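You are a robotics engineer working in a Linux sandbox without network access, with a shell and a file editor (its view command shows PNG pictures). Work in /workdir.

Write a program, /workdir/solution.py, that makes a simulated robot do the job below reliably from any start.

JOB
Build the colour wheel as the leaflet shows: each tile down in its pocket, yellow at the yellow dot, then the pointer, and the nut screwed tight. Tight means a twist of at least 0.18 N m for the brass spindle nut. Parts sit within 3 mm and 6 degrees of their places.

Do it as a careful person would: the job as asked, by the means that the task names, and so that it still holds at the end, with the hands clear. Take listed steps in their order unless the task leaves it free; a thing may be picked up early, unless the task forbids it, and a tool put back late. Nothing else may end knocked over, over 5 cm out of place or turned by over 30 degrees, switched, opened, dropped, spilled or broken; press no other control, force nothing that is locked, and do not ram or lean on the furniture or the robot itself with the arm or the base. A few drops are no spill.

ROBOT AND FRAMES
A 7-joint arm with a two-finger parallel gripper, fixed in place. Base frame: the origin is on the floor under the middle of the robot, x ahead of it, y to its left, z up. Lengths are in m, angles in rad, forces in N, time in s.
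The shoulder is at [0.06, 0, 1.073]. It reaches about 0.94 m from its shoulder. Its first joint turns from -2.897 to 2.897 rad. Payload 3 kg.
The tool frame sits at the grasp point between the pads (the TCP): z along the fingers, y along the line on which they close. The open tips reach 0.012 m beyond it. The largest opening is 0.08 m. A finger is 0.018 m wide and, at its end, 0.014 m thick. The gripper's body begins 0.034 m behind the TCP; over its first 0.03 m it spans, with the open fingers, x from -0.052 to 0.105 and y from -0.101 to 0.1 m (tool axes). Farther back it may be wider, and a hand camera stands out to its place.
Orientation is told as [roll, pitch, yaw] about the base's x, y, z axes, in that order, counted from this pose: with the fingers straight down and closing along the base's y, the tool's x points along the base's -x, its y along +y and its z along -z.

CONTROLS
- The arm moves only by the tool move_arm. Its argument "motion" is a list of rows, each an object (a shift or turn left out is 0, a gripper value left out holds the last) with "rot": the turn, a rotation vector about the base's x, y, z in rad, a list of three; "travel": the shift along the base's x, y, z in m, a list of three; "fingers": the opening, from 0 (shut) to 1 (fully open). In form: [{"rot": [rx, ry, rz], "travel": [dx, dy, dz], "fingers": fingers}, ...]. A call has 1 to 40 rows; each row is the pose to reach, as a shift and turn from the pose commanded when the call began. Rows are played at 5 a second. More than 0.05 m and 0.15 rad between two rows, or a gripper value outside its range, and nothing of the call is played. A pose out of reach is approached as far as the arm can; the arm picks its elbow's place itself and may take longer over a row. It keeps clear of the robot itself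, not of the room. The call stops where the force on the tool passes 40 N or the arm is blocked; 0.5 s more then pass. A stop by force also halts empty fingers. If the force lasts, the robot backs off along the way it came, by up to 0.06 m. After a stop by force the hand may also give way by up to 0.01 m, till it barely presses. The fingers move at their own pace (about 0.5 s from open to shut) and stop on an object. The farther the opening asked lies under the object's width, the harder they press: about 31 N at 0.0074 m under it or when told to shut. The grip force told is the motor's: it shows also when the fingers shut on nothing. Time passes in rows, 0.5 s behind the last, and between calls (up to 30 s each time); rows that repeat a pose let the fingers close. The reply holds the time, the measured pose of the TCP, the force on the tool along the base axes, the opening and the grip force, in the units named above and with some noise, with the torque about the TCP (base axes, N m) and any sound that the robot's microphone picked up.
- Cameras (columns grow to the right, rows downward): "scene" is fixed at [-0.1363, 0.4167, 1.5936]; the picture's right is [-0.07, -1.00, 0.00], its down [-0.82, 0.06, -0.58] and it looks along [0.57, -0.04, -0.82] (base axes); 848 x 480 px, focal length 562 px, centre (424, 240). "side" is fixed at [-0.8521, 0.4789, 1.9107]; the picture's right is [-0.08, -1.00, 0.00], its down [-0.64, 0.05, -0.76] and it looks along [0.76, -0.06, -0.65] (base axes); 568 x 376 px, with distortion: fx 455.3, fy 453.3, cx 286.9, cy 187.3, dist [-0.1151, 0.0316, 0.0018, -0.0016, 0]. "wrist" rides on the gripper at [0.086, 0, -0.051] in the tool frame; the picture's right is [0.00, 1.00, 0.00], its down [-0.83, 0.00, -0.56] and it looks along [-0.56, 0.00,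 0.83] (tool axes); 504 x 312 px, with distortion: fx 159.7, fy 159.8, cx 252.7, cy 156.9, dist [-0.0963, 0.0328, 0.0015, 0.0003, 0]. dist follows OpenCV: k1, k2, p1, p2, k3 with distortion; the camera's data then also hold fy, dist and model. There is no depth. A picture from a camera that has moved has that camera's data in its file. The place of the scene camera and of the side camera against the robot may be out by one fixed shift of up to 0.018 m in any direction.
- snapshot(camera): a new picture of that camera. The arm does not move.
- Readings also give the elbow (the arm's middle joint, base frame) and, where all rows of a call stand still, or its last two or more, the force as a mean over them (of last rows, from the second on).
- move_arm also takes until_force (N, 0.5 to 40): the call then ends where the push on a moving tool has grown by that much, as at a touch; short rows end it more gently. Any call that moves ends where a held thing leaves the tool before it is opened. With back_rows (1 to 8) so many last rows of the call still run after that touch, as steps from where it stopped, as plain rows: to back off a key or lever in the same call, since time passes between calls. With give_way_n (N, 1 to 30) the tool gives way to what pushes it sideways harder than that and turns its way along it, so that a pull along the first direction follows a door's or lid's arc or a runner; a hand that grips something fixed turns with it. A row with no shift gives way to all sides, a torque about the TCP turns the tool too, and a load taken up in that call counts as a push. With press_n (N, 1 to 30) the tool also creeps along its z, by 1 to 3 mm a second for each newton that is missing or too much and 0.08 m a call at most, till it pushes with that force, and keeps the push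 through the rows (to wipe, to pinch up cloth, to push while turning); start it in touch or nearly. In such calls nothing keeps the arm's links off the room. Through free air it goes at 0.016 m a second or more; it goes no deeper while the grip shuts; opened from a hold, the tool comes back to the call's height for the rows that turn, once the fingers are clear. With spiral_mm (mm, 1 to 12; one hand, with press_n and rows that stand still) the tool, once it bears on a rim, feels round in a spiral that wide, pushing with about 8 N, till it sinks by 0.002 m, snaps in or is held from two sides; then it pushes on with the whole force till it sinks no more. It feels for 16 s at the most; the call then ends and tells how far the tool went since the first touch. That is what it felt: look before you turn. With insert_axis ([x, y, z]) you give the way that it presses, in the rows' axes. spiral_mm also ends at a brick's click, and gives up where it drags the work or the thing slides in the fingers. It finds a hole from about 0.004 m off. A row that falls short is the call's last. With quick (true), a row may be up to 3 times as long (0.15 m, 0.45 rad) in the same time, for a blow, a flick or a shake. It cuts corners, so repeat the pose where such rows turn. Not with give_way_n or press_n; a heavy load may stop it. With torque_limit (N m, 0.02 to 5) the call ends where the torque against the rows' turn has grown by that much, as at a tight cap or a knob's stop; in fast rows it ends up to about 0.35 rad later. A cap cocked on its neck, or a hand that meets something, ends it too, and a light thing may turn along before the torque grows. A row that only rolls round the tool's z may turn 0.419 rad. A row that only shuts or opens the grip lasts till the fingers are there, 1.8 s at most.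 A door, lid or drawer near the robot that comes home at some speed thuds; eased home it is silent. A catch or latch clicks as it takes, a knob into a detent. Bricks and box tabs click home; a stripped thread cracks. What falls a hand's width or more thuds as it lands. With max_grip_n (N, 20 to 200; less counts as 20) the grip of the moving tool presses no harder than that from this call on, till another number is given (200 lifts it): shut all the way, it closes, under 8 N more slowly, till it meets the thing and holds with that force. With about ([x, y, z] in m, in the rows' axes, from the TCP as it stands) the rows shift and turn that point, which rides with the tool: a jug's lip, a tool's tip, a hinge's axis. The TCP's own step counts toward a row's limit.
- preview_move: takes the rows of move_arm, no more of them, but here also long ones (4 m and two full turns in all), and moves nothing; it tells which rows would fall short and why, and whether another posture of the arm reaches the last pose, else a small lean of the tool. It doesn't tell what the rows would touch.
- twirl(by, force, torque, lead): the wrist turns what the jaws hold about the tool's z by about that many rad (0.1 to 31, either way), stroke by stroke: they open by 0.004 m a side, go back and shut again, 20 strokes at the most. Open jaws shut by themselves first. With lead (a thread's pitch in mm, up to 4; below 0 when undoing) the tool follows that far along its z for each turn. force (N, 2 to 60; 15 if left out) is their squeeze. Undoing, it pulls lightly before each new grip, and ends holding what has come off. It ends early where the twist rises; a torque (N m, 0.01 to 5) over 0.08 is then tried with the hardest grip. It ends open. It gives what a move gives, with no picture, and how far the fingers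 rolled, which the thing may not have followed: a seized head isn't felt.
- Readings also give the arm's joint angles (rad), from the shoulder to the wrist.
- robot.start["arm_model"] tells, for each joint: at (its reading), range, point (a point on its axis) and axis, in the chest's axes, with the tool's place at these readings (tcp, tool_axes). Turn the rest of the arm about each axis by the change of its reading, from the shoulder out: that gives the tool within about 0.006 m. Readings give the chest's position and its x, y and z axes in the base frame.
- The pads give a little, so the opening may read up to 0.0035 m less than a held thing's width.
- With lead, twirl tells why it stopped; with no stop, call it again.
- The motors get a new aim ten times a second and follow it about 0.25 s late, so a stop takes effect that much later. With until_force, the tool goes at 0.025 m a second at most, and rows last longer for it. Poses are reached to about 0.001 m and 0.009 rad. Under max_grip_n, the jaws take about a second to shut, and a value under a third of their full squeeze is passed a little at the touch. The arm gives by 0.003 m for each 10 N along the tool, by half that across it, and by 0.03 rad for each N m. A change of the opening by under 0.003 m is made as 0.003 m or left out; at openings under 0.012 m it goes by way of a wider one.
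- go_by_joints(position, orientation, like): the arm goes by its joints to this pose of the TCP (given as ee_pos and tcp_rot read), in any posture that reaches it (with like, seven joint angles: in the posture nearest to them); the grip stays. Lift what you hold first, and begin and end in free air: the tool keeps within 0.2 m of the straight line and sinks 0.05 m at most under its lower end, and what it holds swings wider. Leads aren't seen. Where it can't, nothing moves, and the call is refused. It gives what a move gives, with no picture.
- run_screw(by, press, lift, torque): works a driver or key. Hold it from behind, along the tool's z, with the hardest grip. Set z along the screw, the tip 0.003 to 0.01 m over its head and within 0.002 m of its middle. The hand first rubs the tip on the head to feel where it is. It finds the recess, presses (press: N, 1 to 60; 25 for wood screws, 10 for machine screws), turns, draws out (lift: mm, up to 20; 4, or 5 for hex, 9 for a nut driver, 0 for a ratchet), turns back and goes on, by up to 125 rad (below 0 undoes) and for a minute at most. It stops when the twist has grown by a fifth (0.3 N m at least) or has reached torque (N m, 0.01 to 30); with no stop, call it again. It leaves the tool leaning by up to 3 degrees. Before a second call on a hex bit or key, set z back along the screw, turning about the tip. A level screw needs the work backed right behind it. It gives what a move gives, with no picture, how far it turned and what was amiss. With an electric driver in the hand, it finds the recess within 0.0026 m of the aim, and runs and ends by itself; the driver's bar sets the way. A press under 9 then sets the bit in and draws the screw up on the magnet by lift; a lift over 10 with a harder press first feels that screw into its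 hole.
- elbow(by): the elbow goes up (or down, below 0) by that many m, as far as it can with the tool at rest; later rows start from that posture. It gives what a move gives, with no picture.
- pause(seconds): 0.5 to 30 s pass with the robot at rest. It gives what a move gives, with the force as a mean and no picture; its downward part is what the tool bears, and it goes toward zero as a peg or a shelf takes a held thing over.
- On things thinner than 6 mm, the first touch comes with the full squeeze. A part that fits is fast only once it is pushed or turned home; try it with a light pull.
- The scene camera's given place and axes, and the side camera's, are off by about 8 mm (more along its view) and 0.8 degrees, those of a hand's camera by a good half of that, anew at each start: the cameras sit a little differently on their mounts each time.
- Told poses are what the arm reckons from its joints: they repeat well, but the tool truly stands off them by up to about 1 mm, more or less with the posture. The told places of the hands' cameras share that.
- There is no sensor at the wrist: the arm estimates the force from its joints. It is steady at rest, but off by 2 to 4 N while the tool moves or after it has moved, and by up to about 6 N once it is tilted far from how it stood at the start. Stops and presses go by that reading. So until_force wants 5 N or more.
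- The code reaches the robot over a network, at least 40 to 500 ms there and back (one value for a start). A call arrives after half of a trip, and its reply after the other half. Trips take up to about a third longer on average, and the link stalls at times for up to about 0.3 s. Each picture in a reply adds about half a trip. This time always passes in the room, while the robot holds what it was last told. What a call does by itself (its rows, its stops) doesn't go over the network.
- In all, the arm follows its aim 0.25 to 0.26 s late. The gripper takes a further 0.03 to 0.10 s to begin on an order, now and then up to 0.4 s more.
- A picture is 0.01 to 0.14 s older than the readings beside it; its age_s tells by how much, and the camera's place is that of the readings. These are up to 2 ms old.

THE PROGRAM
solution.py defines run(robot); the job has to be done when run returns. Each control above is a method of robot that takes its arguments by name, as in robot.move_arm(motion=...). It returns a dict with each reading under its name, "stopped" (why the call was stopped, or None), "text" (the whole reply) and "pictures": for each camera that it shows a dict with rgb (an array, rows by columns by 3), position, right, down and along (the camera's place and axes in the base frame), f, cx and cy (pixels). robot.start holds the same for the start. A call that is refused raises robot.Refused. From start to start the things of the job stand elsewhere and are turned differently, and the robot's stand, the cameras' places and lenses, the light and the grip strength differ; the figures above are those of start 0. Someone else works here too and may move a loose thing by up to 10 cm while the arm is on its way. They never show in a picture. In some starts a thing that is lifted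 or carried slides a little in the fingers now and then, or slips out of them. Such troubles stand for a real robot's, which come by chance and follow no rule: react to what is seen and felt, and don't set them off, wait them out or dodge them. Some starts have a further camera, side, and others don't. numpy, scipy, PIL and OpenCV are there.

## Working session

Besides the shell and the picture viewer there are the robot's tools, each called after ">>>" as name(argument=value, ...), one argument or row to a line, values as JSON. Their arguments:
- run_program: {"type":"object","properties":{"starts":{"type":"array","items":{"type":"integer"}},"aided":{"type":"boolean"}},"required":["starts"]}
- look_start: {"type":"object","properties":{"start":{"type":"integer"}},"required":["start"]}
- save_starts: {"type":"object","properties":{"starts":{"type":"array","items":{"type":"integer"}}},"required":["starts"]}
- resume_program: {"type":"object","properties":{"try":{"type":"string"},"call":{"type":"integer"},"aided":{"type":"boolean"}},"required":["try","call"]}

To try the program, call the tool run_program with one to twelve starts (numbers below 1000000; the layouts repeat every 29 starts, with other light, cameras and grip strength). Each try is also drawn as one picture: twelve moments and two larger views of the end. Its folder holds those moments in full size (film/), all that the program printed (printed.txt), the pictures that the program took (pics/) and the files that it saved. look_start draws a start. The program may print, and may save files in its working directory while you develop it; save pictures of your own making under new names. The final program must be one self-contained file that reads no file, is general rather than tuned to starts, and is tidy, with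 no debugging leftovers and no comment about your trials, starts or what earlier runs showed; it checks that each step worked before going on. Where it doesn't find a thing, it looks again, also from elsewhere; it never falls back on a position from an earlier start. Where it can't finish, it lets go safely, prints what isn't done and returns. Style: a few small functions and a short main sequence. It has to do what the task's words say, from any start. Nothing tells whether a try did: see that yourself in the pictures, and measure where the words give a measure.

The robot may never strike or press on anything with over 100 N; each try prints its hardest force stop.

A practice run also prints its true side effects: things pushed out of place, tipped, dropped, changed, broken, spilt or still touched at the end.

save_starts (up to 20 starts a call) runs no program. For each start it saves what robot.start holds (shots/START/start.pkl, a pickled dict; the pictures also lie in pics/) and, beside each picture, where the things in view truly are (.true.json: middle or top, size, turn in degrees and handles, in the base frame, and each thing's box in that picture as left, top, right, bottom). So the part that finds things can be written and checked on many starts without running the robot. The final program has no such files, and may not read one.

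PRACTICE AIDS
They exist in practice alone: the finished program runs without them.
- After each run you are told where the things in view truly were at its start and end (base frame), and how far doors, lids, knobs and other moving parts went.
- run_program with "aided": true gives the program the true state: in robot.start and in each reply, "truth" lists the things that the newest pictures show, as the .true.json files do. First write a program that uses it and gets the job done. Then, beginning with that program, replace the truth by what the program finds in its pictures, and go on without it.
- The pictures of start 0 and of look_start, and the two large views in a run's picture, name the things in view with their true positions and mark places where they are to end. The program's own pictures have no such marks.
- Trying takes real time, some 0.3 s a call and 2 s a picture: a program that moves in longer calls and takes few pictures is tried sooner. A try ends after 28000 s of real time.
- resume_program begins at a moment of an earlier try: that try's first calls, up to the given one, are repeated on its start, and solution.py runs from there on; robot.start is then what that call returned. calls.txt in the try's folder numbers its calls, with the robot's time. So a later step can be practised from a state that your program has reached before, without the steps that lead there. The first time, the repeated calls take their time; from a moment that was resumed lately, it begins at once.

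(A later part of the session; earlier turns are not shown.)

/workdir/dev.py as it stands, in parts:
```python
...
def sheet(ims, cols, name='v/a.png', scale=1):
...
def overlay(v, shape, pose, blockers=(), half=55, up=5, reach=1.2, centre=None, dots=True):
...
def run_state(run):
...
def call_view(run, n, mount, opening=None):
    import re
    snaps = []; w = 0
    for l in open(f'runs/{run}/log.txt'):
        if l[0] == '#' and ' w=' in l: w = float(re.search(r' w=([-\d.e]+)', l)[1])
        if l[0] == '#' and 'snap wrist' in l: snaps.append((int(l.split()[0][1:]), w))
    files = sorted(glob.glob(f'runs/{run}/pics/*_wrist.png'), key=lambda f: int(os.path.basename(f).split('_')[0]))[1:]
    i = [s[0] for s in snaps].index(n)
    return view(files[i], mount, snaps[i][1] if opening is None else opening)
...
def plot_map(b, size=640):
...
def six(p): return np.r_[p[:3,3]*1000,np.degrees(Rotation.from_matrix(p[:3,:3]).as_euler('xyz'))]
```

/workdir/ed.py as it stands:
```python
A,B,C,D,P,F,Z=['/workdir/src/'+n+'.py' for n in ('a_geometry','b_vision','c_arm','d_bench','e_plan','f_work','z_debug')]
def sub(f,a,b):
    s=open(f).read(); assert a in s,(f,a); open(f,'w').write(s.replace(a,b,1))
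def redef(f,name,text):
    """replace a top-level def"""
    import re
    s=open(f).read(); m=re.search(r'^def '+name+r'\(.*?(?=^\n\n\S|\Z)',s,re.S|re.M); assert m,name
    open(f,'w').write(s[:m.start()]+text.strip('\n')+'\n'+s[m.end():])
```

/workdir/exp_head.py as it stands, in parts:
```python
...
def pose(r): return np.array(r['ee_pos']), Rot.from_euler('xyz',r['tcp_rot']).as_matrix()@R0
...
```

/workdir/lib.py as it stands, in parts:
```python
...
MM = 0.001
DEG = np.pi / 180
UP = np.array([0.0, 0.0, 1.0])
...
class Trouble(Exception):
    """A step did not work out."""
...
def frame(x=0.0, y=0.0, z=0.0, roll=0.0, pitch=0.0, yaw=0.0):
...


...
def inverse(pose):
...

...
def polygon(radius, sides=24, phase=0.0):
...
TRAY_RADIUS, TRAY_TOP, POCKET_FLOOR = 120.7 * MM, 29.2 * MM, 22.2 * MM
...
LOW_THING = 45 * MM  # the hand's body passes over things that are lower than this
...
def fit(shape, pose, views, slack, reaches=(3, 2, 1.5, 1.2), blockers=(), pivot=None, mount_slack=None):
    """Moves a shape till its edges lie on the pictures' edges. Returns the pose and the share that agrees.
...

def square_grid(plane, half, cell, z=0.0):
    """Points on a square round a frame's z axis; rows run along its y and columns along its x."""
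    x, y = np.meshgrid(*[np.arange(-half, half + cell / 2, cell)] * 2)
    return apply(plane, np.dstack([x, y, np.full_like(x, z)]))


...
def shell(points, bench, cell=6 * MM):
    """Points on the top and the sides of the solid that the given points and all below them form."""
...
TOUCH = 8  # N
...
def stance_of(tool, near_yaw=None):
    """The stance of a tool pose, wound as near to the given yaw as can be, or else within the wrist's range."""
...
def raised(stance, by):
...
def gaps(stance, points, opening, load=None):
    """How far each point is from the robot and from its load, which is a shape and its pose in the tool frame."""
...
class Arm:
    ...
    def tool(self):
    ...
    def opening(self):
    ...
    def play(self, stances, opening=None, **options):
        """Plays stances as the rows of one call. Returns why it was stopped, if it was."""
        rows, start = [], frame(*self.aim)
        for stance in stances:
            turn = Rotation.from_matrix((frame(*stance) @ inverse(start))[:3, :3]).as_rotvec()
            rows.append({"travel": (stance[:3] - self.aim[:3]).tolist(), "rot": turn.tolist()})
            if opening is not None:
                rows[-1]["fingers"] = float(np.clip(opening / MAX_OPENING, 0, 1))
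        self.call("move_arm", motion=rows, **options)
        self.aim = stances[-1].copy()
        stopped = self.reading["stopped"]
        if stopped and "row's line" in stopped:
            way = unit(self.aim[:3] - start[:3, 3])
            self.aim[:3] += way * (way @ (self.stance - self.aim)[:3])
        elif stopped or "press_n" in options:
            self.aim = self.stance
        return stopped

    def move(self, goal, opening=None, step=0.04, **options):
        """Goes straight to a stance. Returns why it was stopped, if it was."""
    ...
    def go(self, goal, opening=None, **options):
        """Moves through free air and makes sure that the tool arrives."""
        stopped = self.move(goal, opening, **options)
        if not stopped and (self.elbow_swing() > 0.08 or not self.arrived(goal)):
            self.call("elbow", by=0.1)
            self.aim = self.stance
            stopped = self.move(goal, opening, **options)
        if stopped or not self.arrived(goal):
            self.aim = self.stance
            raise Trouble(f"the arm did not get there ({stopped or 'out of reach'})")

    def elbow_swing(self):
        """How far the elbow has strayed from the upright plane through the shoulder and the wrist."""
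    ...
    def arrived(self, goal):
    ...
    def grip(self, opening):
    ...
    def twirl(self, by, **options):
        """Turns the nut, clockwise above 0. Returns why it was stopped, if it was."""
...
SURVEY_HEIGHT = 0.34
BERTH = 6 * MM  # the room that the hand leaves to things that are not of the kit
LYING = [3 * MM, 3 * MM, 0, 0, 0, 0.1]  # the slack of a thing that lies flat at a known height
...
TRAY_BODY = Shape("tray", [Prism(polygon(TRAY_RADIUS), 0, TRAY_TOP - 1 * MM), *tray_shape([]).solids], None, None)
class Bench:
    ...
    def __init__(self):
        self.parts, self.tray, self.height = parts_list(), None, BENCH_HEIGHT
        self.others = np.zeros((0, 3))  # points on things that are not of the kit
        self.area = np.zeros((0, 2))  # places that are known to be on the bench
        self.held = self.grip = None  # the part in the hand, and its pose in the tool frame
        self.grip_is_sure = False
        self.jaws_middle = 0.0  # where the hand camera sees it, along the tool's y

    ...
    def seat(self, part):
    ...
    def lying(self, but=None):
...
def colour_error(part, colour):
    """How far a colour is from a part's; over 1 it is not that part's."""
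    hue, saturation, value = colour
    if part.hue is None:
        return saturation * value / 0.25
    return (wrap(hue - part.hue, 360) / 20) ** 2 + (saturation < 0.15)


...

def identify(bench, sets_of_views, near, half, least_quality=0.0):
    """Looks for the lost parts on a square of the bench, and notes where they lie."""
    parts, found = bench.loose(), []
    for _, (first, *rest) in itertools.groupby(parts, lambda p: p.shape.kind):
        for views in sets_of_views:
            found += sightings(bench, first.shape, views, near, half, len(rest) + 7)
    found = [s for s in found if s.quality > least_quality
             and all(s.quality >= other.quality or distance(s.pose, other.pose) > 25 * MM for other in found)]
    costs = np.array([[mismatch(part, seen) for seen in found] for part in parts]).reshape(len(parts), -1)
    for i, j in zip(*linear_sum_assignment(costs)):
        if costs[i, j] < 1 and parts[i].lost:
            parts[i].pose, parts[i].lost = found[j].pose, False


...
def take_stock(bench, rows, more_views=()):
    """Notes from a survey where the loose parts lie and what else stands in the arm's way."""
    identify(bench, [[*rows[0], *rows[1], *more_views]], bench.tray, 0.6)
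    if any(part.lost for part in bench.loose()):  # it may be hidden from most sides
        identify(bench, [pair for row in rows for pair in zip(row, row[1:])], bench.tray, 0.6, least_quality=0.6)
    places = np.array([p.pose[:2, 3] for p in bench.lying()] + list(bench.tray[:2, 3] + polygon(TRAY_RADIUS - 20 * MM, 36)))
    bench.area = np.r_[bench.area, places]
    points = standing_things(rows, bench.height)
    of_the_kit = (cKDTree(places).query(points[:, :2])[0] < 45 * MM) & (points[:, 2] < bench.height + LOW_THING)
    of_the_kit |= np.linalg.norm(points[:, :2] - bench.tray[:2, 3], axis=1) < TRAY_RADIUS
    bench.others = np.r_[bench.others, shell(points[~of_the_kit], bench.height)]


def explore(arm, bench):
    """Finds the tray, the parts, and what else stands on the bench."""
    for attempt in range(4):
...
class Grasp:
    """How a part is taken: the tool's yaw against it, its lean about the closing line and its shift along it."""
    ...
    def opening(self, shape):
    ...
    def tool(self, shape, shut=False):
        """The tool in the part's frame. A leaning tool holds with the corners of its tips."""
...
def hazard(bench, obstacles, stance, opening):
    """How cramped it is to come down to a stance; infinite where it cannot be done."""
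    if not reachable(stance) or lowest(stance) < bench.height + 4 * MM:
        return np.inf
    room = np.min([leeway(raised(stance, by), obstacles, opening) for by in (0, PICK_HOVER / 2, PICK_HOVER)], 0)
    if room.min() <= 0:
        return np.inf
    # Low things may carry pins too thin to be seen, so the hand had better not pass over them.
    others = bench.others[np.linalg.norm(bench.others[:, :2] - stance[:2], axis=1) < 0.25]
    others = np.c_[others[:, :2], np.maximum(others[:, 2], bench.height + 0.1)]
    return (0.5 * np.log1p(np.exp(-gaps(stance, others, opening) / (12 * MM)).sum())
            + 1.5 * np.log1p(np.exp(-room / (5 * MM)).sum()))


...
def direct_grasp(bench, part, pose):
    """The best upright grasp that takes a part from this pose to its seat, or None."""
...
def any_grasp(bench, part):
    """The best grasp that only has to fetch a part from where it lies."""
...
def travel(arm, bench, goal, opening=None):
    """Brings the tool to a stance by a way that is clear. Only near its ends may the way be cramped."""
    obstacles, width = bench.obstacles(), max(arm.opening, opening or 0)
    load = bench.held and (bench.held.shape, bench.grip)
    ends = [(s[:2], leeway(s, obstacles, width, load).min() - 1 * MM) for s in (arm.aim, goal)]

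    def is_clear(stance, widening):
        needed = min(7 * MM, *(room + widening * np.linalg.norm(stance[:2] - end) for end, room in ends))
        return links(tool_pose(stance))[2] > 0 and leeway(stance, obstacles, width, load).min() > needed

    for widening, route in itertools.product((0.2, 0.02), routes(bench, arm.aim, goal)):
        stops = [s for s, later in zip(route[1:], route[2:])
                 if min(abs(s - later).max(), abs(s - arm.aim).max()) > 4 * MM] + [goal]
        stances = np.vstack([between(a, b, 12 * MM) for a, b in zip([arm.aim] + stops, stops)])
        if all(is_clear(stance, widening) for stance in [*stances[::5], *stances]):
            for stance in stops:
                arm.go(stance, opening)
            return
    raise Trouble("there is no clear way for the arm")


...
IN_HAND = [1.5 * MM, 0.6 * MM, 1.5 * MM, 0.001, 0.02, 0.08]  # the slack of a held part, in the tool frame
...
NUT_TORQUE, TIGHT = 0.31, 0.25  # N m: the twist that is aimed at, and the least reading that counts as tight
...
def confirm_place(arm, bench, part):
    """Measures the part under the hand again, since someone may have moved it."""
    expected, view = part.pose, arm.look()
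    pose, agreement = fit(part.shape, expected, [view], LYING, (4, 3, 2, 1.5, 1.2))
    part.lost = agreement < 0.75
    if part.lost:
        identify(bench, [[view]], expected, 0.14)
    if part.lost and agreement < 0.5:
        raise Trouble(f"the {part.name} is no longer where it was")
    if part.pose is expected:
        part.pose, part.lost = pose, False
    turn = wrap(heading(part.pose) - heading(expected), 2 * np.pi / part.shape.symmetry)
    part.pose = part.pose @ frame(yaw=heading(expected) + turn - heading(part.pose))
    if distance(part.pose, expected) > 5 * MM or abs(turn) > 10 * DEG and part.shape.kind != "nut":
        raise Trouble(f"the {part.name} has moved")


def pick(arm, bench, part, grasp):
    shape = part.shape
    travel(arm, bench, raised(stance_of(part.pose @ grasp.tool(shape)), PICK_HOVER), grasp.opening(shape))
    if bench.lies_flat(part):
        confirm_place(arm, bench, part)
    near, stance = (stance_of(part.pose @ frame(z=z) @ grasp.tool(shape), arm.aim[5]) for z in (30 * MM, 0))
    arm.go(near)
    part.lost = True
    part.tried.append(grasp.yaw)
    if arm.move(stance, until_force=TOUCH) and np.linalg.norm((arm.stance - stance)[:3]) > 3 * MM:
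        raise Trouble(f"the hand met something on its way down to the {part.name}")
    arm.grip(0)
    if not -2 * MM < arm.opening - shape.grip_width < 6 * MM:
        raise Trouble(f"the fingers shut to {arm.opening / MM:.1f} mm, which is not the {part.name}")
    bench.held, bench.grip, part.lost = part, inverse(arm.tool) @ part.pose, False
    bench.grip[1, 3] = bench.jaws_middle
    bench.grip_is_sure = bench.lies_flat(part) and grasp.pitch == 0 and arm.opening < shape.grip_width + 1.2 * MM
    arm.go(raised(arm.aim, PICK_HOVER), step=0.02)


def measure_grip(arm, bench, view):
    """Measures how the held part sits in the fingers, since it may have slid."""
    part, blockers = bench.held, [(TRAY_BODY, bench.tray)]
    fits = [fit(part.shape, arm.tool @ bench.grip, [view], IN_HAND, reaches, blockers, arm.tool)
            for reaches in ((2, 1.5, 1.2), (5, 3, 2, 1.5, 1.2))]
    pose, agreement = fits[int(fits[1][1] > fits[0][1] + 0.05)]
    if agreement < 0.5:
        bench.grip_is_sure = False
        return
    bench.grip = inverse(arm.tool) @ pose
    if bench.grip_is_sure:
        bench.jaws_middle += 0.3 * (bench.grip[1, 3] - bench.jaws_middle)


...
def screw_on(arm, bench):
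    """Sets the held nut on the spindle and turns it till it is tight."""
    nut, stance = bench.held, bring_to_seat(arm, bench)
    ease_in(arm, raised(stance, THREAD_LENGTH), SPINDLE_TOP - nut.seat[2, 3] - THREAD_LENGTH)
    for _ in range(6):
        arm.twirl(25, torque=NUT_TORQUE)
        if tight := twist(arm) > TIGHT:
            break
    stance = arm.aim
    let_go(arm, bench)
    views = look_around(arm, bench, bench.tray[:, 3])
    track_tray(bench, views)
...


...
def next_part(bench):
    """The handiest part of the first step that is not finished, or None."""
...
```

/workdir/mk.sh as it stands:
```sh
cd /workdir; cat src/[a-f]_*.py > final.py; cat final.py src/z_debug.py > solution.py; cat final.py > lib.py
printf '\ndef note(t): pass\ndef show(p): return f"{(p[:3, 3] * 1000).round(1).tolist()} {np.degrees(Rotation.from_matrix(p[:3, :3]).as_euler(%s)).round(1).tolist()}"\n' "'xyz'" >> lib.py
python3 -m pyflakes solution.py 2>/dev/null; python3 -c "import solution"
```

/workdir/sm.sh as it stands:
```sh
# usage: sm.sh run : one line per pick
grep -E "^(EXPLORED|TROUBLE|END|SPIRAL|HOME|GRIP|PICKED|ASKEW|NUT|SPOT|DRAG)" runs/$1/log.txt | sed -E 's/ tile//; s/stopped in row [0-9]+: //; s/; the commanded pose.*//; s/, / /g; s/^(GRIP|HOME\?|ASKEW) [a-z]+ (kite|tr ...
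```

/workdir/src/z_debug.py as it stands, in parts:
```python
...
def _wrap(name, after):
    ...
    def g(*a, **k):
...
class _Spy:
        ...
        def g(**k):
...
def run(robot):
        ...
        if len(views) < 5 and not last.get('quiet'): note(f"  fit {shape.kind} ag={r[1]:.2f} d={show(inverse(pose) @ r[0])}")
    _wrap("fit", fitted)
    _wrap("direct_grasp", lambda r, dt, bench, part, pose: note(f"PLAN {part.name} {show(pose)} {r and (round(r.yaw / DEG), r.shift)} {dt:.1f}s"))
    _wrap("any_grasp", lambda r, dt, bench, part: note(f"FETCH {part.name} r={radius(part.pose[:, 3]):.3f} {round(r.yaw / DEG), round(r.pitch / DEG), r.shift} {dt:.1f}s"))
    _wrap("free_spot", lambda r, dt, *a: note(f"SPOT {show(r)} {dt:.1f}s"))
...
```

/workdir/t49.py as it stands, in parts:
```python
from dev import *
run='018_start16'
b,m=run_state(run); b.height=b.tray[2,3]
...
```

```bash
cd /workdir && c() { sed -e 's/np.float64//g' -e 's/ q=\[[^]]*\]//' -e 's/move_arm/mv/' | cut -c1-200; }; grep -B12 -A16 "fingers shut to 0.0" runs/018_start12/log.txt | c; echo; grep -B14 -A3 "GRIP nut 0.00" runs/018_start13/log.txt | c; echo;  grep -A30 "^PICKED nut" runs/018_start10/log.txt | c
```

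```text
#426 snap wrist
  fit tray ag=0.99 d=[-0.1, 0.5, -0.3] [0.0, 0.0, -0.0]
  fit pointer ag=0.79 d=[-0.3, -0.8, 0.6] [-0.6, 0.5, -0.6]
HOME? pointer Y 0.79 [-0.3, -0.8, 0.6] [-0.6, 0.5, -0.6]
PLAN nut [569.7, 189.0, 740.7] [0.0, 0.0, 7.3] (60, 0) 0.3s
#427 mv 6  t=715.3 p=[0.5689, 0.1894, 0.8502] r=[-0.002, -0.003, 1.178] F=[0.3, -1.2, 0.3] Tz=-0.08 w=0.0526  
#428 mv 1  t=716.4 p=[0.5696, 0.1891, 0.8178] r=[-0.002, -0.002, 1.172] F=[1.7, -1.4, -2.4] Tz=0.0 w=0.0526  
#429 snap wrist
  fit nut ag=0.94 d=[-0.3, -0.1, 0.0] [0.0, 0.0, -1.6]
#430 mv 1  t=717.7 p=[0.5689, 0.189, 0.7883] r=[0.0, 0.0, 1.149] F=[1.0, -0.1, 2.2] Tz=-0.05 w=0.0526  
#431 mv 1 {'until_force': 8} t=719.7 p=[0.5694, 0.1885, 0.7575] r=[-0.002, 0.0, 1.149] F=[1.4, 0.9, 1.3] Tz=0.06 w=0.0526  
#432 mv 1  t=720.9 p=[0.5694, 0.1884, 0.7575] r=[-0.002, 0.0, 1.149] F=[1.5, 0.8, 1.1] Tz=0.05 w=0.0  
TROUBLE the fingers shut to 0.0 mm, which is not the nut
#433 mv 1  t=721.8 p=[0.5693, 0.1884, 0.7575] r=[-0.002, 0.0, 1.149] F=[1.5, 0.8, 1.1] Tz=0.05 w=0.0101  
#434 mv 6  t=723.8 p=[0.569, 0.1887, 0.865] r=[-0.002, 0.0, 1.149] F=[-0.2, -0.1, -1.2] Tz=-0.06 w=0.0101  
#435 mv 1  t=725.3 p=[0.5691, 0.1889, 0.8804] r=[-0.002, 0.0, 1.149] F=[0.6, -0.9, -1.6] Tz=-0.19 w=0.08  
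#436 mv 1  t=726.4 p=[0.5599, 0.1855, 0.8802] r=[-0.002, 0.0, 1.257] F=[2.3, -0.9, 0.8] Tz=-0.12 w=0.08  
#437 snap wrist
#438 mv 16  t=730.9 p=[0.5599, 0.1852, 0.88] r=[0.0, -0.002, -0.845] F=[1.8, 0.7, 0.4] Tz=-0.12 w=0.08  
#439 snap wrist
#440 mv 16  t=735.3 p=[0.5599, 0.1851, 0.8806] r=[0.0, 0.0, 1.33] F=[1.9, 0.5, 0.0] Tz=-0.11 w=0.08  
#441 mv 15  t=739.0 p=[0.5597, 0.185, 0.8805] r=[-0.003, -0.001, -2.927] F=[1.3, -0.5, -0.6] Tz=-0.15 w=0.08  
#442 snap wrist
  seen nut 0.1s [620, 136] q=0.91 h38 s0.77
PLAN nut [620.5, 136.0, 740.7] [0.0, 0.0, 23.2] (30, 0) 0.5s
#443 mv 18  t=744.6 p=[0.6199, 0.1363, 0.8807] r=[-0.002, 0.003, 0.923] F=[0.7, 0.5, 2.1] Tz=-0.12 w=0.0521  
#444 mv 2  t=745.8 p=[0.6202, 0.1352, 0.8179] r=[-0.004, 0.003, 0.928] F=[0.5, 0.0, 0.2] Tz=-0.01 w=0.0521  
#445 snap wrist
  fit nut ag=0.96 d=[0.0, -0.0, 0.0] [0.0, 0.0, -0.1]

#475 mv 9  t=779.5 p=[0.4119, 0.2029, 0.8508] r=[-0.002, 0.002, 1.293] F=[-0.6, 0.3, 0.1] Tz=-0.11 w=0.0519  
#476 mv 1  t=780.3 p=[0.4121, 0.2032, 0.8184] r=[-0.005, -0.002, 1.297] F=[-2.0, 0.8, 1.0] Tz=-0.11 w=0.0519  
#477 snap wrist
  fit nut ag=0.95 d=[-0.3, 0.1, 0.0] [0.0, 0.0, -0.8]
#478 mv 1  t=781.5 p=[0.4114, 0.2032, 0.7882] r=[-0.003, 0.002, 1.281] F=[-1.0, 0.7, 1.2] Tz=-0.05 w=0.0519  
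#479 mv 1 {'until_force': 8} t=783.3 p=[0.4117, 0.2028, 0.7581] r=[-0.003, 0.002, 1.281] F=[0.5, 1.4, 1.3] Tz=0.05 w=0.0519  
#480 mv 1  t=784.9 p=[0.4116, 0.2027, 0.7581] r=[-0.003, 0.0, 1.281] F=[0.5, 1.3, 1.1] Tz=0.04 w=0.0274  
#481 mv 4  t=786.4 p=[0.4115, 0.2029, 0.8183] r=[-0.003, 0.002, 1.281] F=[-1.2, 0.6, -2.8] Tz=-0.14 w=0.0274  
PICKED nut [60.0, 0.0] 0 w=0.0274
#482 mv 2  t=787.5 p=[0.4116, 0.203, 0.8689] r=[-0.003, 0.002, 1.281] F=[-0.6, 0.0, 0.3] Tz=-0.17 w=0.0272  
#483 mv 5  t=789.2 p=[0.4374, 0.3638, 0.8684] r=[-0.012, -0.002, 1.824] F=[-1.3, -0.5, 0.0] Tz=-0.14 w=0.0272  
#484 snap wrist
  fit nut ag=0.00 d=[0.0, -0.0, 0.0] [0.0, 0.0, -0.0]
  fit nut ag=0.00 d=[0.0, -0.0, 0.0] [0.0, 0.0, -0.0]
GRIP nut 0.00 [0.0, 0.0, 0.0] [-0.0, 0.0, -0.0]
  fit tray ag=0.99 d=[0.4, -0.1, 0.1] [0.0, 0.0, 0.0]
TROUBLE the nut has shifted in the fingers
PLAN nut [497.5, 224.5, 740.9] [0.0, 0.0, 27.9] (90, 0) 0.4s

PICKED nut [60.0, 0.0] 0 w=0.0274
#417 mv 2  t=703.9 p=[0.4315, 0.1674, 0.8672] r=[0.002, 0.0, 1.131] F=[0.9, -1.2, -1.1] Tz=0.06 w=0.0274  
#418 mv 6  t=705.9 p=[0.4731, 0.3339, 0.8673] r=[0.002, 0.0, 1.836] F=[1.5, -1.4, -0.7] Tz=0.09 w=0.0274  
#419 snap wrist
  fit nut ag=0.85 d=[-0.5, -0.5, 0.8] [0.4, -0.2, -1.7]
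  fit nut ag=0.85 d=[-0.5, -0.5, 0.8] [0.3, -0.2, -1.8]
GRIP nut 0.85 [0.8, 0.2, -0.8] [-0.0, -0.4, 1.7]
  fit tray ag=0.96 d=[-0.1, -0.1, -0.0] [0.0, 0.0, 0.0]
#420 mv 1  t=707.4 p=[0.4723, 0.3339, 0.8633] r=[0.002, 0.007, 1.859] F=[1.4, -2.8, 0.8] Tz=0.14 w=0.0274  
#421 mv 2  t=708.7 p=[0.4723, 0.3336, 0.8408] r=[0.002, 0.007, 1.859] F=[1.5, -0.8, 0.9] Tz=0.12 w=0.0274  
#422 mv 5  t=710.5 p=[0.4723, 0.3333, 0.8342] r=[0.002, 0.007, 1.859] F=[1.4, -1.3, 3.6] Tz=0.11 w=0.0274  
#423 twirl 0 {'by': 25, 'lead': 1.25, 'torque': 0.31} t=774.1 p=[0.4728, 0.3308, 0.8322] r=[-0.016, 0.002, -1.829] F=[0.3, -0.9, 0.1] Tz=0.02 w=0.0426  {'fingers rolled': 19.373, 'strokes': 7}
#424 mv 1  t=775.3 p=[0.4727, 0.3309, 0.8322] r=[-0.016, 0.002, -1.829] F=[0.3, -0.8, 0.1] Tz=0.02 w=0.0274  
#425 mv 20 {'torque_limit': 0.31} t=781.7 p=[0.4728, 0.3308, 0.8324] r=[-0.012, 0.002, -2.026] F=[1.2, -4.6, 0.8] Tz=0.08 w=0.0274  
#426 mv 1  t=783.0 p=[0.4726, 0.3312, 0.8322] r=[-0.012, 0.002, -2.026] F=[0.9, -1.8, 0.5] Tz=0.11 w=0.0423  
NUT twist 0.06 z=0.8322
#427 twirl 0 {'by': 25, 'lead': 1.25, 'torque': 0.31} t=842.9 p=[0.4721, 0.3316, 0.8317] r=[0.007, 0.009, -1.686] F=[0.5, -1.0, 0.4] Tz=0.14 w=0.0432  {'fingers rolled': 15.359, 'strokes': 6}
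#428 mv 1  t=844.1 p=[0.4722, 0.3316, 0.8317] r=[0.007, 0.009, -1.686] F=[0.7, -1.3, 0.4] Tz=0.18 w=0.0269  
#429 mv 20 {'torque_limit': 0.31} t=848.9 p=[0.4724, 0.3315, 0.8319] r=[0.007, 0.009, -1.878] F=[-1.2, -1.5, 3.1] Tz=0.19 w=0.0269  
#430 mv 1  t=850.2 p=[0.4724, 0.3315, 0.8319] r=[0.007, 0.009, -1.887] F=[0.5, -0.2, 1.3] Tz=0.17 w=0.043  
NUT twist 0.01 z=0.8319
#431 twirl 0 {'by': 25, 'lead': 1.25, 'torque': 0.31} t=875.0 p=[0.4721, 0.3307, 0.8318] r=[0.012, -0.004, -0.843] F=[-0.6, -0.7, 0.9] Tz=0.14 w=0.0423 STOP the twist at the wrist rose to the torque a
#432 mv 1  t=876.7 p=[0.4721, 0.3307, 0.8318] r=[0.01, -0.004, -0.841] F=[1.9, 0.2, 0.9] Tz=0.17 w=0.0271  
#433 mv 20 {'torque_limit': 0.31} t=878.1 p=[0.4722, 0.3307, 0.8318] r=[0.011, -0.003, -0.846] F=[2.5, -0.3, 1.7] Tz=0.11 w=0.0269 STOP stopped in row 4: the torque grew by the amount asked; the comma
#434 mv 1  t=879.4 p=[0.4722, 0.3307, 0.8318] r=[0.011, -0.003, -0.846] F=[0.7, -0.6, 1.7] Tz=0.17 w=0.0421  
NUT twist 0.31 z=0.8318
#435 mv 1  t=880.6 p=[0.4722, 0.3307, 0.8318] r=[0.011, -0.003, -0.846] F=[0.7, -0.4, 1.7] Tz=0.17 w=0.052  
#436 mv 3  t=882.0 p=[0.472, 0.3309, 0.8716] r=[0.011, -0.003, -0.846] F=[1.1, -0.5, -0.9] Tz=0.08 w=0.052  
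#437 mv 1  t=883.1 p=[0.4725, 0.3308, 0.8808] r=[0.011, -0.003, -0.846] F=[0.7, -1.0, 0.6] Tz=0.01 w=0.08  
#438 mv 3  t=884.5 p=[0.4655, 0.326, 0.8804] r=[0.003, 0.002, -0.518] F=[1.7, -0.9, 0.3] Tz=0.11 w=0.08  
#439 snap wrist
```

```bash
cd /workdir && cat > t50.py <<'E'
from dev import *
run='018_start13'
b,m=run_state(run); b.height=b.tray[2,3]
import re
L=open(f'runs/{run}/log.txt').read().split('\n')
ns=[int(L[i-3].split()[0][1:]) for i,l in enumerate(L) if l.startswith('GRIP nut')]
print(ns)
ims=[call_view(run,n,m).rgb for n in ns]
run='018_start16'; b,m=run_state(run)
L=open(f'runs/{run}/log.txt').read().split('\n')
i0=[i for i,l in enumerate(L) if l.startswith('PICKED pointer')][0]
print('\n'.join(re.sub(r' q=\[.*?\]','',l)[:170] for l in L[i0:] if not l.startswith('#') or 'snap' in l))
sheet(ims,2,scale=1.6)
E
rm -f v/a.png; python3 t50.py
```

```text
[484, 501]
PICKED pointer [90.0, 30.0] 0 w=0.0211
PLAN pointer [804.2, 169.6, 740.5] [0.0, 0.0, 109.8] (350, 0) 1.0s
SPOT [804.2, 169.6, 740.5] [0.0, 0.0, 109.8] 1.0s
PLAN pointer [804.2, 169.6, 740.5] [0.0, 0.0, 109.8] (350, 0) 1.2s
#422 snap wrist
  fit pointer ag=0.56 d=[0.7, 0.3, 0.0] [0.0, 0.0, -1.1]
  seen pointer 0.2s [805, 169] q=0.34 h195 s0.06; [663, 285] q=0.18 h0 s0.00
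TROUBLE the pointer has moved
PLAN pointer [663.0, 285.4, 740.5] [0.0, 0.0, 123.7] (350, 0.028) 0.8s
#426 snap wrist
  fit pointer ag=0.14 d=[-0.3, -1.1, 0.0] [0.0, 0.0, 0.5]
TROUBLE the pointer is no longer where it was
#430 snap wrist
#432 snap wrist
#435 snap wrist
  seen pointer 0.2s [805, 170] q=0.47 h17 s0.12
PLAN pointer [804.9, 169.7, 740.5] [0.0, 0.0, 110.5] (350, 0) 1.0s
#438 snap wrist
  fit pointer ag=0.56 d=[0.6, 0.9, 0.0] [0.0, 0.0, -2.0]
  seen pointer 0.2s [663, 281] q=0.17 h31 s0.37
PICKED pointer [350.0, 0.0] 0 w=0.0204
#445 snap wrist
  fit pointer ag=0.57 d=[-1.3, 0.4, 1.5] [-0.2, -1.1, 1.3]
  fit pointer ag=0.51 d=[-1.1, 0.2, 1.6] [-0.2, -0.9, 1.6]
GRIP pointer 0.51 [1.7, 0.2, -1.5] [0.0, -1.1, -1.3]
  fit tray ag=0.98 d=[0.4, 0.2, 0.4] [0.0, 0.0, 0.0]
SPIRAL stopped in row 5: it sank and bears again, or is held from two sides; the commanded pose is now the measured one
#452 snap wrist
  fit tray ag=1.00 d=[-0.6, 0.1, 0.0] [0.0, 0.0, 0.0]
  fit pointer ag=0.26 d=[0.2, -0.3, 0.7] [-1.1, 0.3, -0.2]
HOME? pointer N 0.26 [0.2, -0.3, 0.7] [-1.1, 0.3, -0.2]
TROUBLE the pointer does not seem to sit right
#456 snap wrist
#458 snap wrist
#461 snap wrist
  fit tray ag=0.94 d=[-0.3, -0.2, -0.4] [0.0, 0.0, 0.0]
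  fit pointer ag=0.36 d=[-0.2, -0.1, 0.2] [-0.5, -1.4, -1.0]
HOME? pointer N 0.36 [-0.2, -0.1, 0.2] [-0.5, -1.4, -1.0]
ASKEW pointer [-0.8, -0.0, 53.4] [-0.2, 0.1, 129.9] 13s
FETCH pointer r=0.585 (230, 0, 0) 1.1s
PICKED pointer [230.0, 0.0] 0 w=0.0207
PLAN pointer [383.8, 429.3, 740.5] [0.0, 0.0, -166.2] (140, 0) 1.5s
SPOT [383.8, 429.3, 740.5] [0.0, 0.0, -166.2] 1.5s
PLAN pointer [383.8, 429.3, 740.5] [0.0, 0.0, -166.2] (140, 0) 1.5s
#478 snap wrist
  fit pointer ag=0.91 d=[0.1, 0.0, 0.0] [0.0, 0.0, 0.3]
PICKED pointer [140.0, 0.0] 0 w=0.0207
#486 snap wrist
  fit pointer ag=0.57 d=[0.4, -1.2, 0.4] [0.3, 0.4, 0.2]
  fit pointer ag=0.68 d=[0.5, -1.1, 0.3] [0.5, 0.5, 0.4]
GRIP pointer 0.68 [1.3, 0.5, -0.3] [0.0, -0.7, -0.4]
  fit tray ag=0.97 d=[-0.3, -0.1, 0.1] [0.0, 0.0, 0.0]
#498 snap wrist
  fit tray ag=0.98 d=[-0.1, -0.2, -0.0] [0.0, 0.0, -0.0]
  fit pointer ag=0.69 d=[-0.3, 0.2, 0.2] [-0.2, -0.2, 0.1]
HOME? pointer Y 0.69 [-0.3, 0.2, 0.2] [-0.2, -0.2, 0.1]
PLAN nut [525.1, 138.9, 740.5] [0.0, 0.0, 22.5] (30, 0) 0.5s
#501 snap wrist
  fit nut ag=0.94 d=[-0.3, -0.0, 0.0] [0.0, 0.0, 0.3]
PICKED nut [30.0, 0.0] 0 w=0.0274
#508 snap wrist
  fit nut ag=0.83 d=[-0.4, -0.6, 0.4] [0.2, -0.3, -0.9]
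  fit nut ag=0.87 d=[-0.4, -0.6, 0.4] [0.2, -0.3, -0.8]
GRIP nut 0.87 [0.8, -0.3, -0.4] [0.0, -0.3, 0.9]
  fit tray ag=0.97 d=[0.7, 0.3, 0.2] [0.0, 0.0, 0.0]
NUT twist 0.02 z=0.8319
NUT twist 0.02 z=0.8293
NUT twist 0.31 z=0.8292
#528 snap wrist
#530 snap wrist
#533 snap wrist
  fit tray ag=0.92 d=[-0.2, -0.3, -0.2] [0.0, 0.0, -0.0]
  fit nut ag=0.87 d=[-0.0, -0.2, -0.3] [-0.2, -0.6, 0.2]
HOME? nut Y 0.87 [-0.0, -0.2, -0.3] [-0.2, -0.6, 0.2]
END real 772s cpu 104s
```

View /workdir/v/a.png

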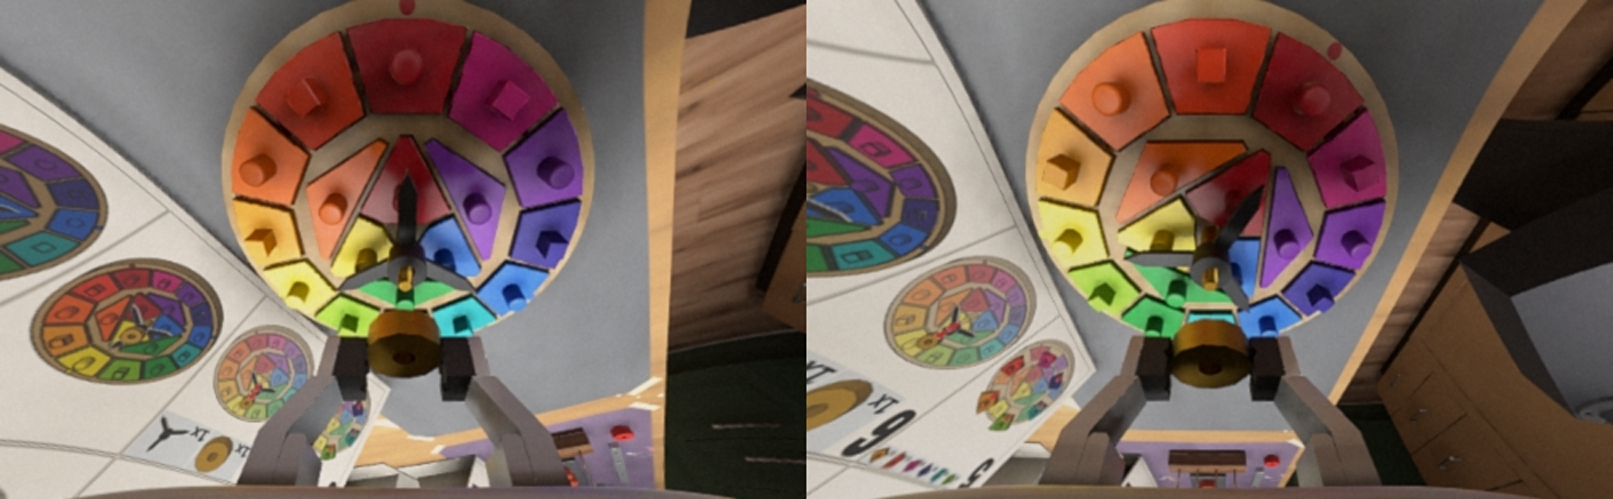

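```bash
cd /workdir && cat > t51.py <<'E'
from dev import *
run='018_start16'; b,m=run_state(run); b.height=b.tray[2,3]
P=b.parts[-2]; sh=P.shape
ims=[]
v=call_view(run,438,m); pose=frame(0.8049,0.1697,b.height,yaw=110.5*DEG)
for dy in (-12,-6,0,6,12):
    p,a=fit(sh,pose@frame(yaw=dy*DEG),[v],LYING,(4,3,2,1.5,1.2)); print(dy,six(p).round(1),a)
p,a=fit(sh,pose,[v],LYING,(4,3,2,1.5,1.2))
ims+= [overlay(v,sh,p,half=70,up=4,dots=False),overlay(v,sh,p,half=70,up=4)]
v2=call_view(run,445,m); g=Grasp(350*DEG); grip=inverse(g.tool(sh))
for dy in (-15,-10,-5,0,5,10,15):
    q,a=fit(sh,v2.tool@grip@frame(yaw=dy*DEG),[v2],IN_HAND,(2,1.5,1.2),[(TRAY_BODY,b.tray)],v2.tool); print(dy,six(inverse(v2.tool@grip)@q).round(1),a)
ims+= [overlay(v2,sh,v2.tool@grip,half=70,up=4,dots=False),overlay(v2,sh,v2.tool@grip,half=70,up=4)]
sheet(ims,2)
E
rm -f v/a.png; python3 t51.py
```

```text
-12 [805.3 169.3 740.5   0.    0.  100.8] 0.4352597415884256
-6 [803.8 170.  740.5   0.    0.  108.6] 0.5377068684573436
0 [803.8 169.9 740.5   0.    0.  108.5] 0.5500920833962354
6 [805.3 169.1 740.5   0.    0.  110.3] 0.8368242210028588
12 [805.1 169.3 740.5   0.    0.  120.2] 0.39547166781733845
-15 [  0.4   0.3   0.3   0.   -0.3 -15.3] 0.4063899298884924
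-10 [  0.7  -0.1  -0.3  -0.    0.6 -11.4] 0.39429119272406726
-5 [ 0.9 -0.  -0.  -0.  -0.4 -4.8] 0.3752095429705013
0 [-0.2  0.5  0.4 -0.2 -1.2  1. ] 0.5087952654981633
5 [-0.   0.5  0.3 -0.1 -0.3  3.6] 0.5424730323214748
10 [ 0.6  0.3  0.3  0.2  0.4 10.4] 0.3541262093732968
15 [ 0.4  0.1  0.2 -0.1 -0.2 14. ] 0.43810919497451906
```

View /workdir/v/a.png

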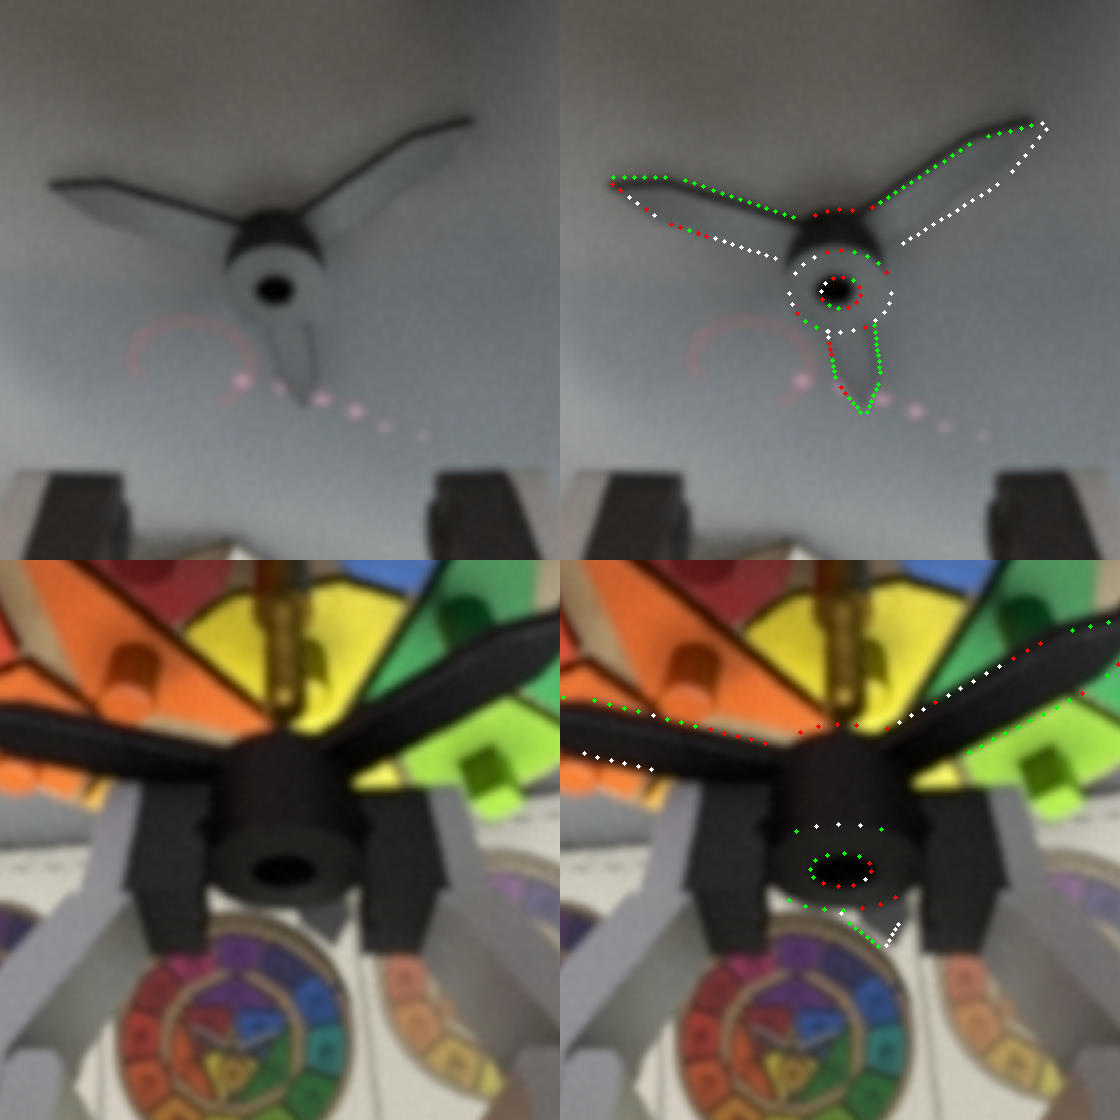

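```bash
cd /workdir && python3 - <<'E'
from ed import *
# pins
sub(D,'''        self.area = np.zeros''','''        self.pins = np.zeros((0, 3))  # where low things could carry pins that are too thin to be seen
        self.area = np.zeros''')
sub(D,'BERTH = 6 * MM','PIN_HEIGHT = 0.1\nBERTH = 6 * MM')
sub(D,'''    bench.others = np.r_[bench.others, shell(points[~of_the_kit], bench.height)]
''','''    bench.others = np.r_[bench.others, shell(points[~of_the_kit], bench.height)]
    tall = bench.others[bench.others[:, 2] > bench.height + LOW_THING]
    low = np.unique(bench.others[cKDTree(tall[:, :2]).query(bench.others[:, :2])[0] > 40 * MM, :2], axis=0)
    bench.pins = np.c_[low, np.full(len(low), bench.height + PIN_HEIGHT)]
''')
sub(P,'''    # Low things may carry pins too thin to be seen, so the hand had better not pass over them.
    others = bench.others[np.linalg.norm(bench.others[:, :2] - stance[:2], axis=1) < 0.25]
    others = np.c_[others[:, :2], np.maximum(others[:, 2], bench.height + 0.1)]
    return (0.5 * np.log1p(np.exp(-gaps(stance, others, opening) / (12 * MM)).sum())
            + 1.5 * np.log1p(np.exp(-room / (5 * MM)).sum()))
''','''    pins = bench.pins[np.linalg.norm(bench.pins[:, :2] - stance[:2], axis=1) < 0.25]
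    others = bench.others[np.linalg.norm(bench.others[:, :2] - stance[:2], axis=1) < 0.25]
    return (0.1 * np.exp(-gaps(stance, pins, opening) / (4 * MM)).sum()
            + 0.5 * np.log1p(np.exp(-gaps(stance, others, opening) / (12 * MM)).sum())
            + 1.5 * np.log1p(np.exp(-room / (5 * MM)).sum()))
''')
sub(P,'''    obstacles, width = bench.obstacles(), max(arm.opening, opening or 0)
    load = bench.held and (bench.held.shape, bench.grip)
''','''    pins = [np.c_[bench.pins - drop * UP, np.full(len(bench.pins), 1 * MM)] for drop in (0, 15 * MM, 30 * MM)]
    obstacles, width = np.vstack([bench.obstacles(), *pins]), max(arm.opening, opening or 0)
    load = bench.held and (bench.held.shape, bench.grip)
''')
# colour, quality
sub(D,'return saturation * value / 0.25','return (saturation * value / 0.25) ** 2')
sub(D,'least_quality=0.0','least_quality=0.25')
# refit
sub(B,'''def square_grid(''','''def refit(shape, pose, views, slack, **options):
    """Fits a shape that should be at a pose, and prefers the nearest edges unless farther ones agree better."""
    near, far = (fit(shape, pose, views, slack, reaches, **options) for reaches in ((2, 1.5, 1.2), (5, 3, 2, 1.5, 1.2)))
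    return far if far[1] > near[1] + 0.05 else near


def square_grid(''')
sub(F,'fit(part.shape, expected, [view], LYING, (4, 3, 2, 1.5, 1.2))','refit(part.shape, expected, [view], LYING)')
sub(F,'''    part, blockers = bench.held, [(TRAY_BODY, bench.tray)]
    fits = [fit(part.shape, arm.tool @ bench.grip, [view], IN_HAND, reaches, blockers, arm.tool)
            for reaches in ((2, 1.5, 1.2), (5, 3, 2, 1.5, 1.2))]
    pose, agreement = fits[int(fits[1][1] > fits[0][1] + 0.05)]
''','''    pose, agreement = refit(bench.held.shape, arm.tool @ bench.grip, [view], IN_HAND,
                            blockers=[(TRAY_BODY, bench.tray)], pivot=arm.tool)
''')
# guarded descent
sub(F,'''    near, stance = (stance_of(part.pose @ frame(z=z) @ grasp.tool(shape), arm.aim[5]) for z in (30 * MM, 0))
    arm.go(near)
    part.lost = True
    part.tried.append(grasp.yaw)
    if arm.move(stance, until_force=TOUCH) and np.linalg.norm((arm.stance - stance)[:3]) > 3 * MM:
        raise Trouble(f"the hand met something on its way down to the {part.name}")
''','''    part.lost = True
    part.tried.append(grasp.yaw)
    for height in (30 * MM, 0):
        stance = stance_of(part.pose @ frame(z=height) @ grasp.tool(shape), arm.aim[5])
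        arm.move(stance, until_force=TOUCH)
        if not arm.arrived(stance):
            raise Trouble(f"the hand met something on its way down to the {part.name}")
''')
sub(C,'''        if not stopped and (self.elbow_swing() > 0.08 or not self.arrived(goal)):''',
'''        is_free = not stopped and np.linalg.norm(self.reading["force"]) < TOUCH
        if is_free and (self.elbow_swing() > 0.08 or not self.arrived(goal)):''')
sub(F,'''        arm.twirl(25, torque=NUT_TORQUE)
''','''        arm.twirl(25, torque=NUT_TORQUE)
        arm.move(raised(arm.aim, min(0, stance[2] + 3 * MM - arm.aim[2])), until_force=TOUCH)
''')
sub(Z,'''    _wrap("fit", fitted)
''','''    _wrap("fit", fitted)
    _wrap("refit", lambda r, dt, *a, **k: last.update(fit=r))
''')
E
sh mk.sh; cat > t52.py <<'E'
from dev import *
import lib
for run in sys.argv[1:]:
    b,m=run_state(run); b.height=b.tray[2,3]
    for p in b.parts: p.lost=False
    b.area=np.array([p.pose[:2,3] for p in b.lying()] + list(b.tray[:2, 3] + polygon(TRAY_RADIUS - 20 * MM, 36)))
    tall = b.others[b.others[:, 2] > b.height + LOW_THING]
    low = np.unique(b.others[cKDTree(tall[:, :2]).query(b.others[:, :2])[0] > 40 * MM, :2], axis=0)
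    b.pins = np.c_[low, np.full(len(low), b.height + PIN_HEIGHT)]
    out=[]
    while p:=next_part(b):
        if p.pose is None: b.seat(p); continue
        g=direct_grasp(b,p,p.pose) or any_grasp(b,p); s=stance_of(p.pose@g.tool(p.shape))
        gp=gaps(s,b.pins,g.opening(p.shape)) if len(b.pins) else np.ones(1)
        if gp.min()<0.01: out.append(f'{p.name[:11]} yaw={g.yaw/DEG:.0f} pitch={g.pitch/DEG:.0f} sh={g.shift} inside={(gp==0).sum()} min={gp.min()*1000:.0f}')
        b.seat(p)
    print(run,len(b.pins),' | '.join(out),flush=True)
E
(python3 t52.py 018_start0 018_start10 018_start12 018_start14 017_start9 > o1.txt 2>&1 &); python3 t52.py 018_start16 018_start13 017_start1 017_start3 016_start2; sleep 10; cat o1.txt
```

```text
018_start16 583 green ring  yaw=60 pitch=0 sh=0 inside=10 min=0 | red ring ti yaw=10 pitch=0 sh=0 inside=0 min=1
018_start13 500 green ring  yaw=230 pitch=0 sh=0 inside=0 min=7
017_start1 615 vermilion r yaw=0 pitch=0 sh=0 inside=0 min=6 | amber ring  yaw=0 pitch=0 sh=0 inside=6 min=0 | teal ring t yaw=0 pitch=0 sh=0.028 inside=17 min=0
017_start3 552 
016_start2 412 teal ring t yaw=180 pitch=0 sh=0 inside=9 min=0
018_start0 537 red kite ti yaw=20 pitch=0 sh=0 inside=0 min=1
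018_start10 429 amber ring  yaw=0 pitch=0 sh=0 inside=7 min=0
018_start12 641 green ring  yaw=120 pitch=0 sh=0 inside=1 min=0 | red ring ti yaw=225 pitch=30 sh=0 inside=0 min=8 | vermilion r yaw=0 pitch=0 sh=0 inside=0 min=6 | amber ring  yaw=0 pitch=0 sh=0 inside=35 min=0
018_start14 561 teal ring t yaw=0 pitch=0 sh=0 inside=0 min=9
017_start9 328 
```

```bash
cd /workdir && cat > t53.py <<'E'
from dev import *
ims=[]
for run in sys.argv[1:]:
    b,m=run_state(run); b.height=b.tray[2,3]
    tall = b.others[b.others[:, 2] > b.height + LOW_THING]
    low = np.unique(b.others[cKDTree(tall[:, :2]).query(b.others[:, :2])[0] > 40 * MM, :2], axis=0)
    im=plot_map(b,560); c=b.tray[:2,3]; size=560
    for p in low: cv2.circle(im,(int(size/2-(p[1]-c[1])/1.3*size),int(size/2-(p[0]-c[0])/1.3*size)),1,(255,0,255),-1)
    ims.append(im)
sheet(ims,3)
E
rm -f v/a.png; python3 t53.py 018_start12 017_start1 018_start10 016_start2 018_start0 018_start15
```

```text
(no output)
```

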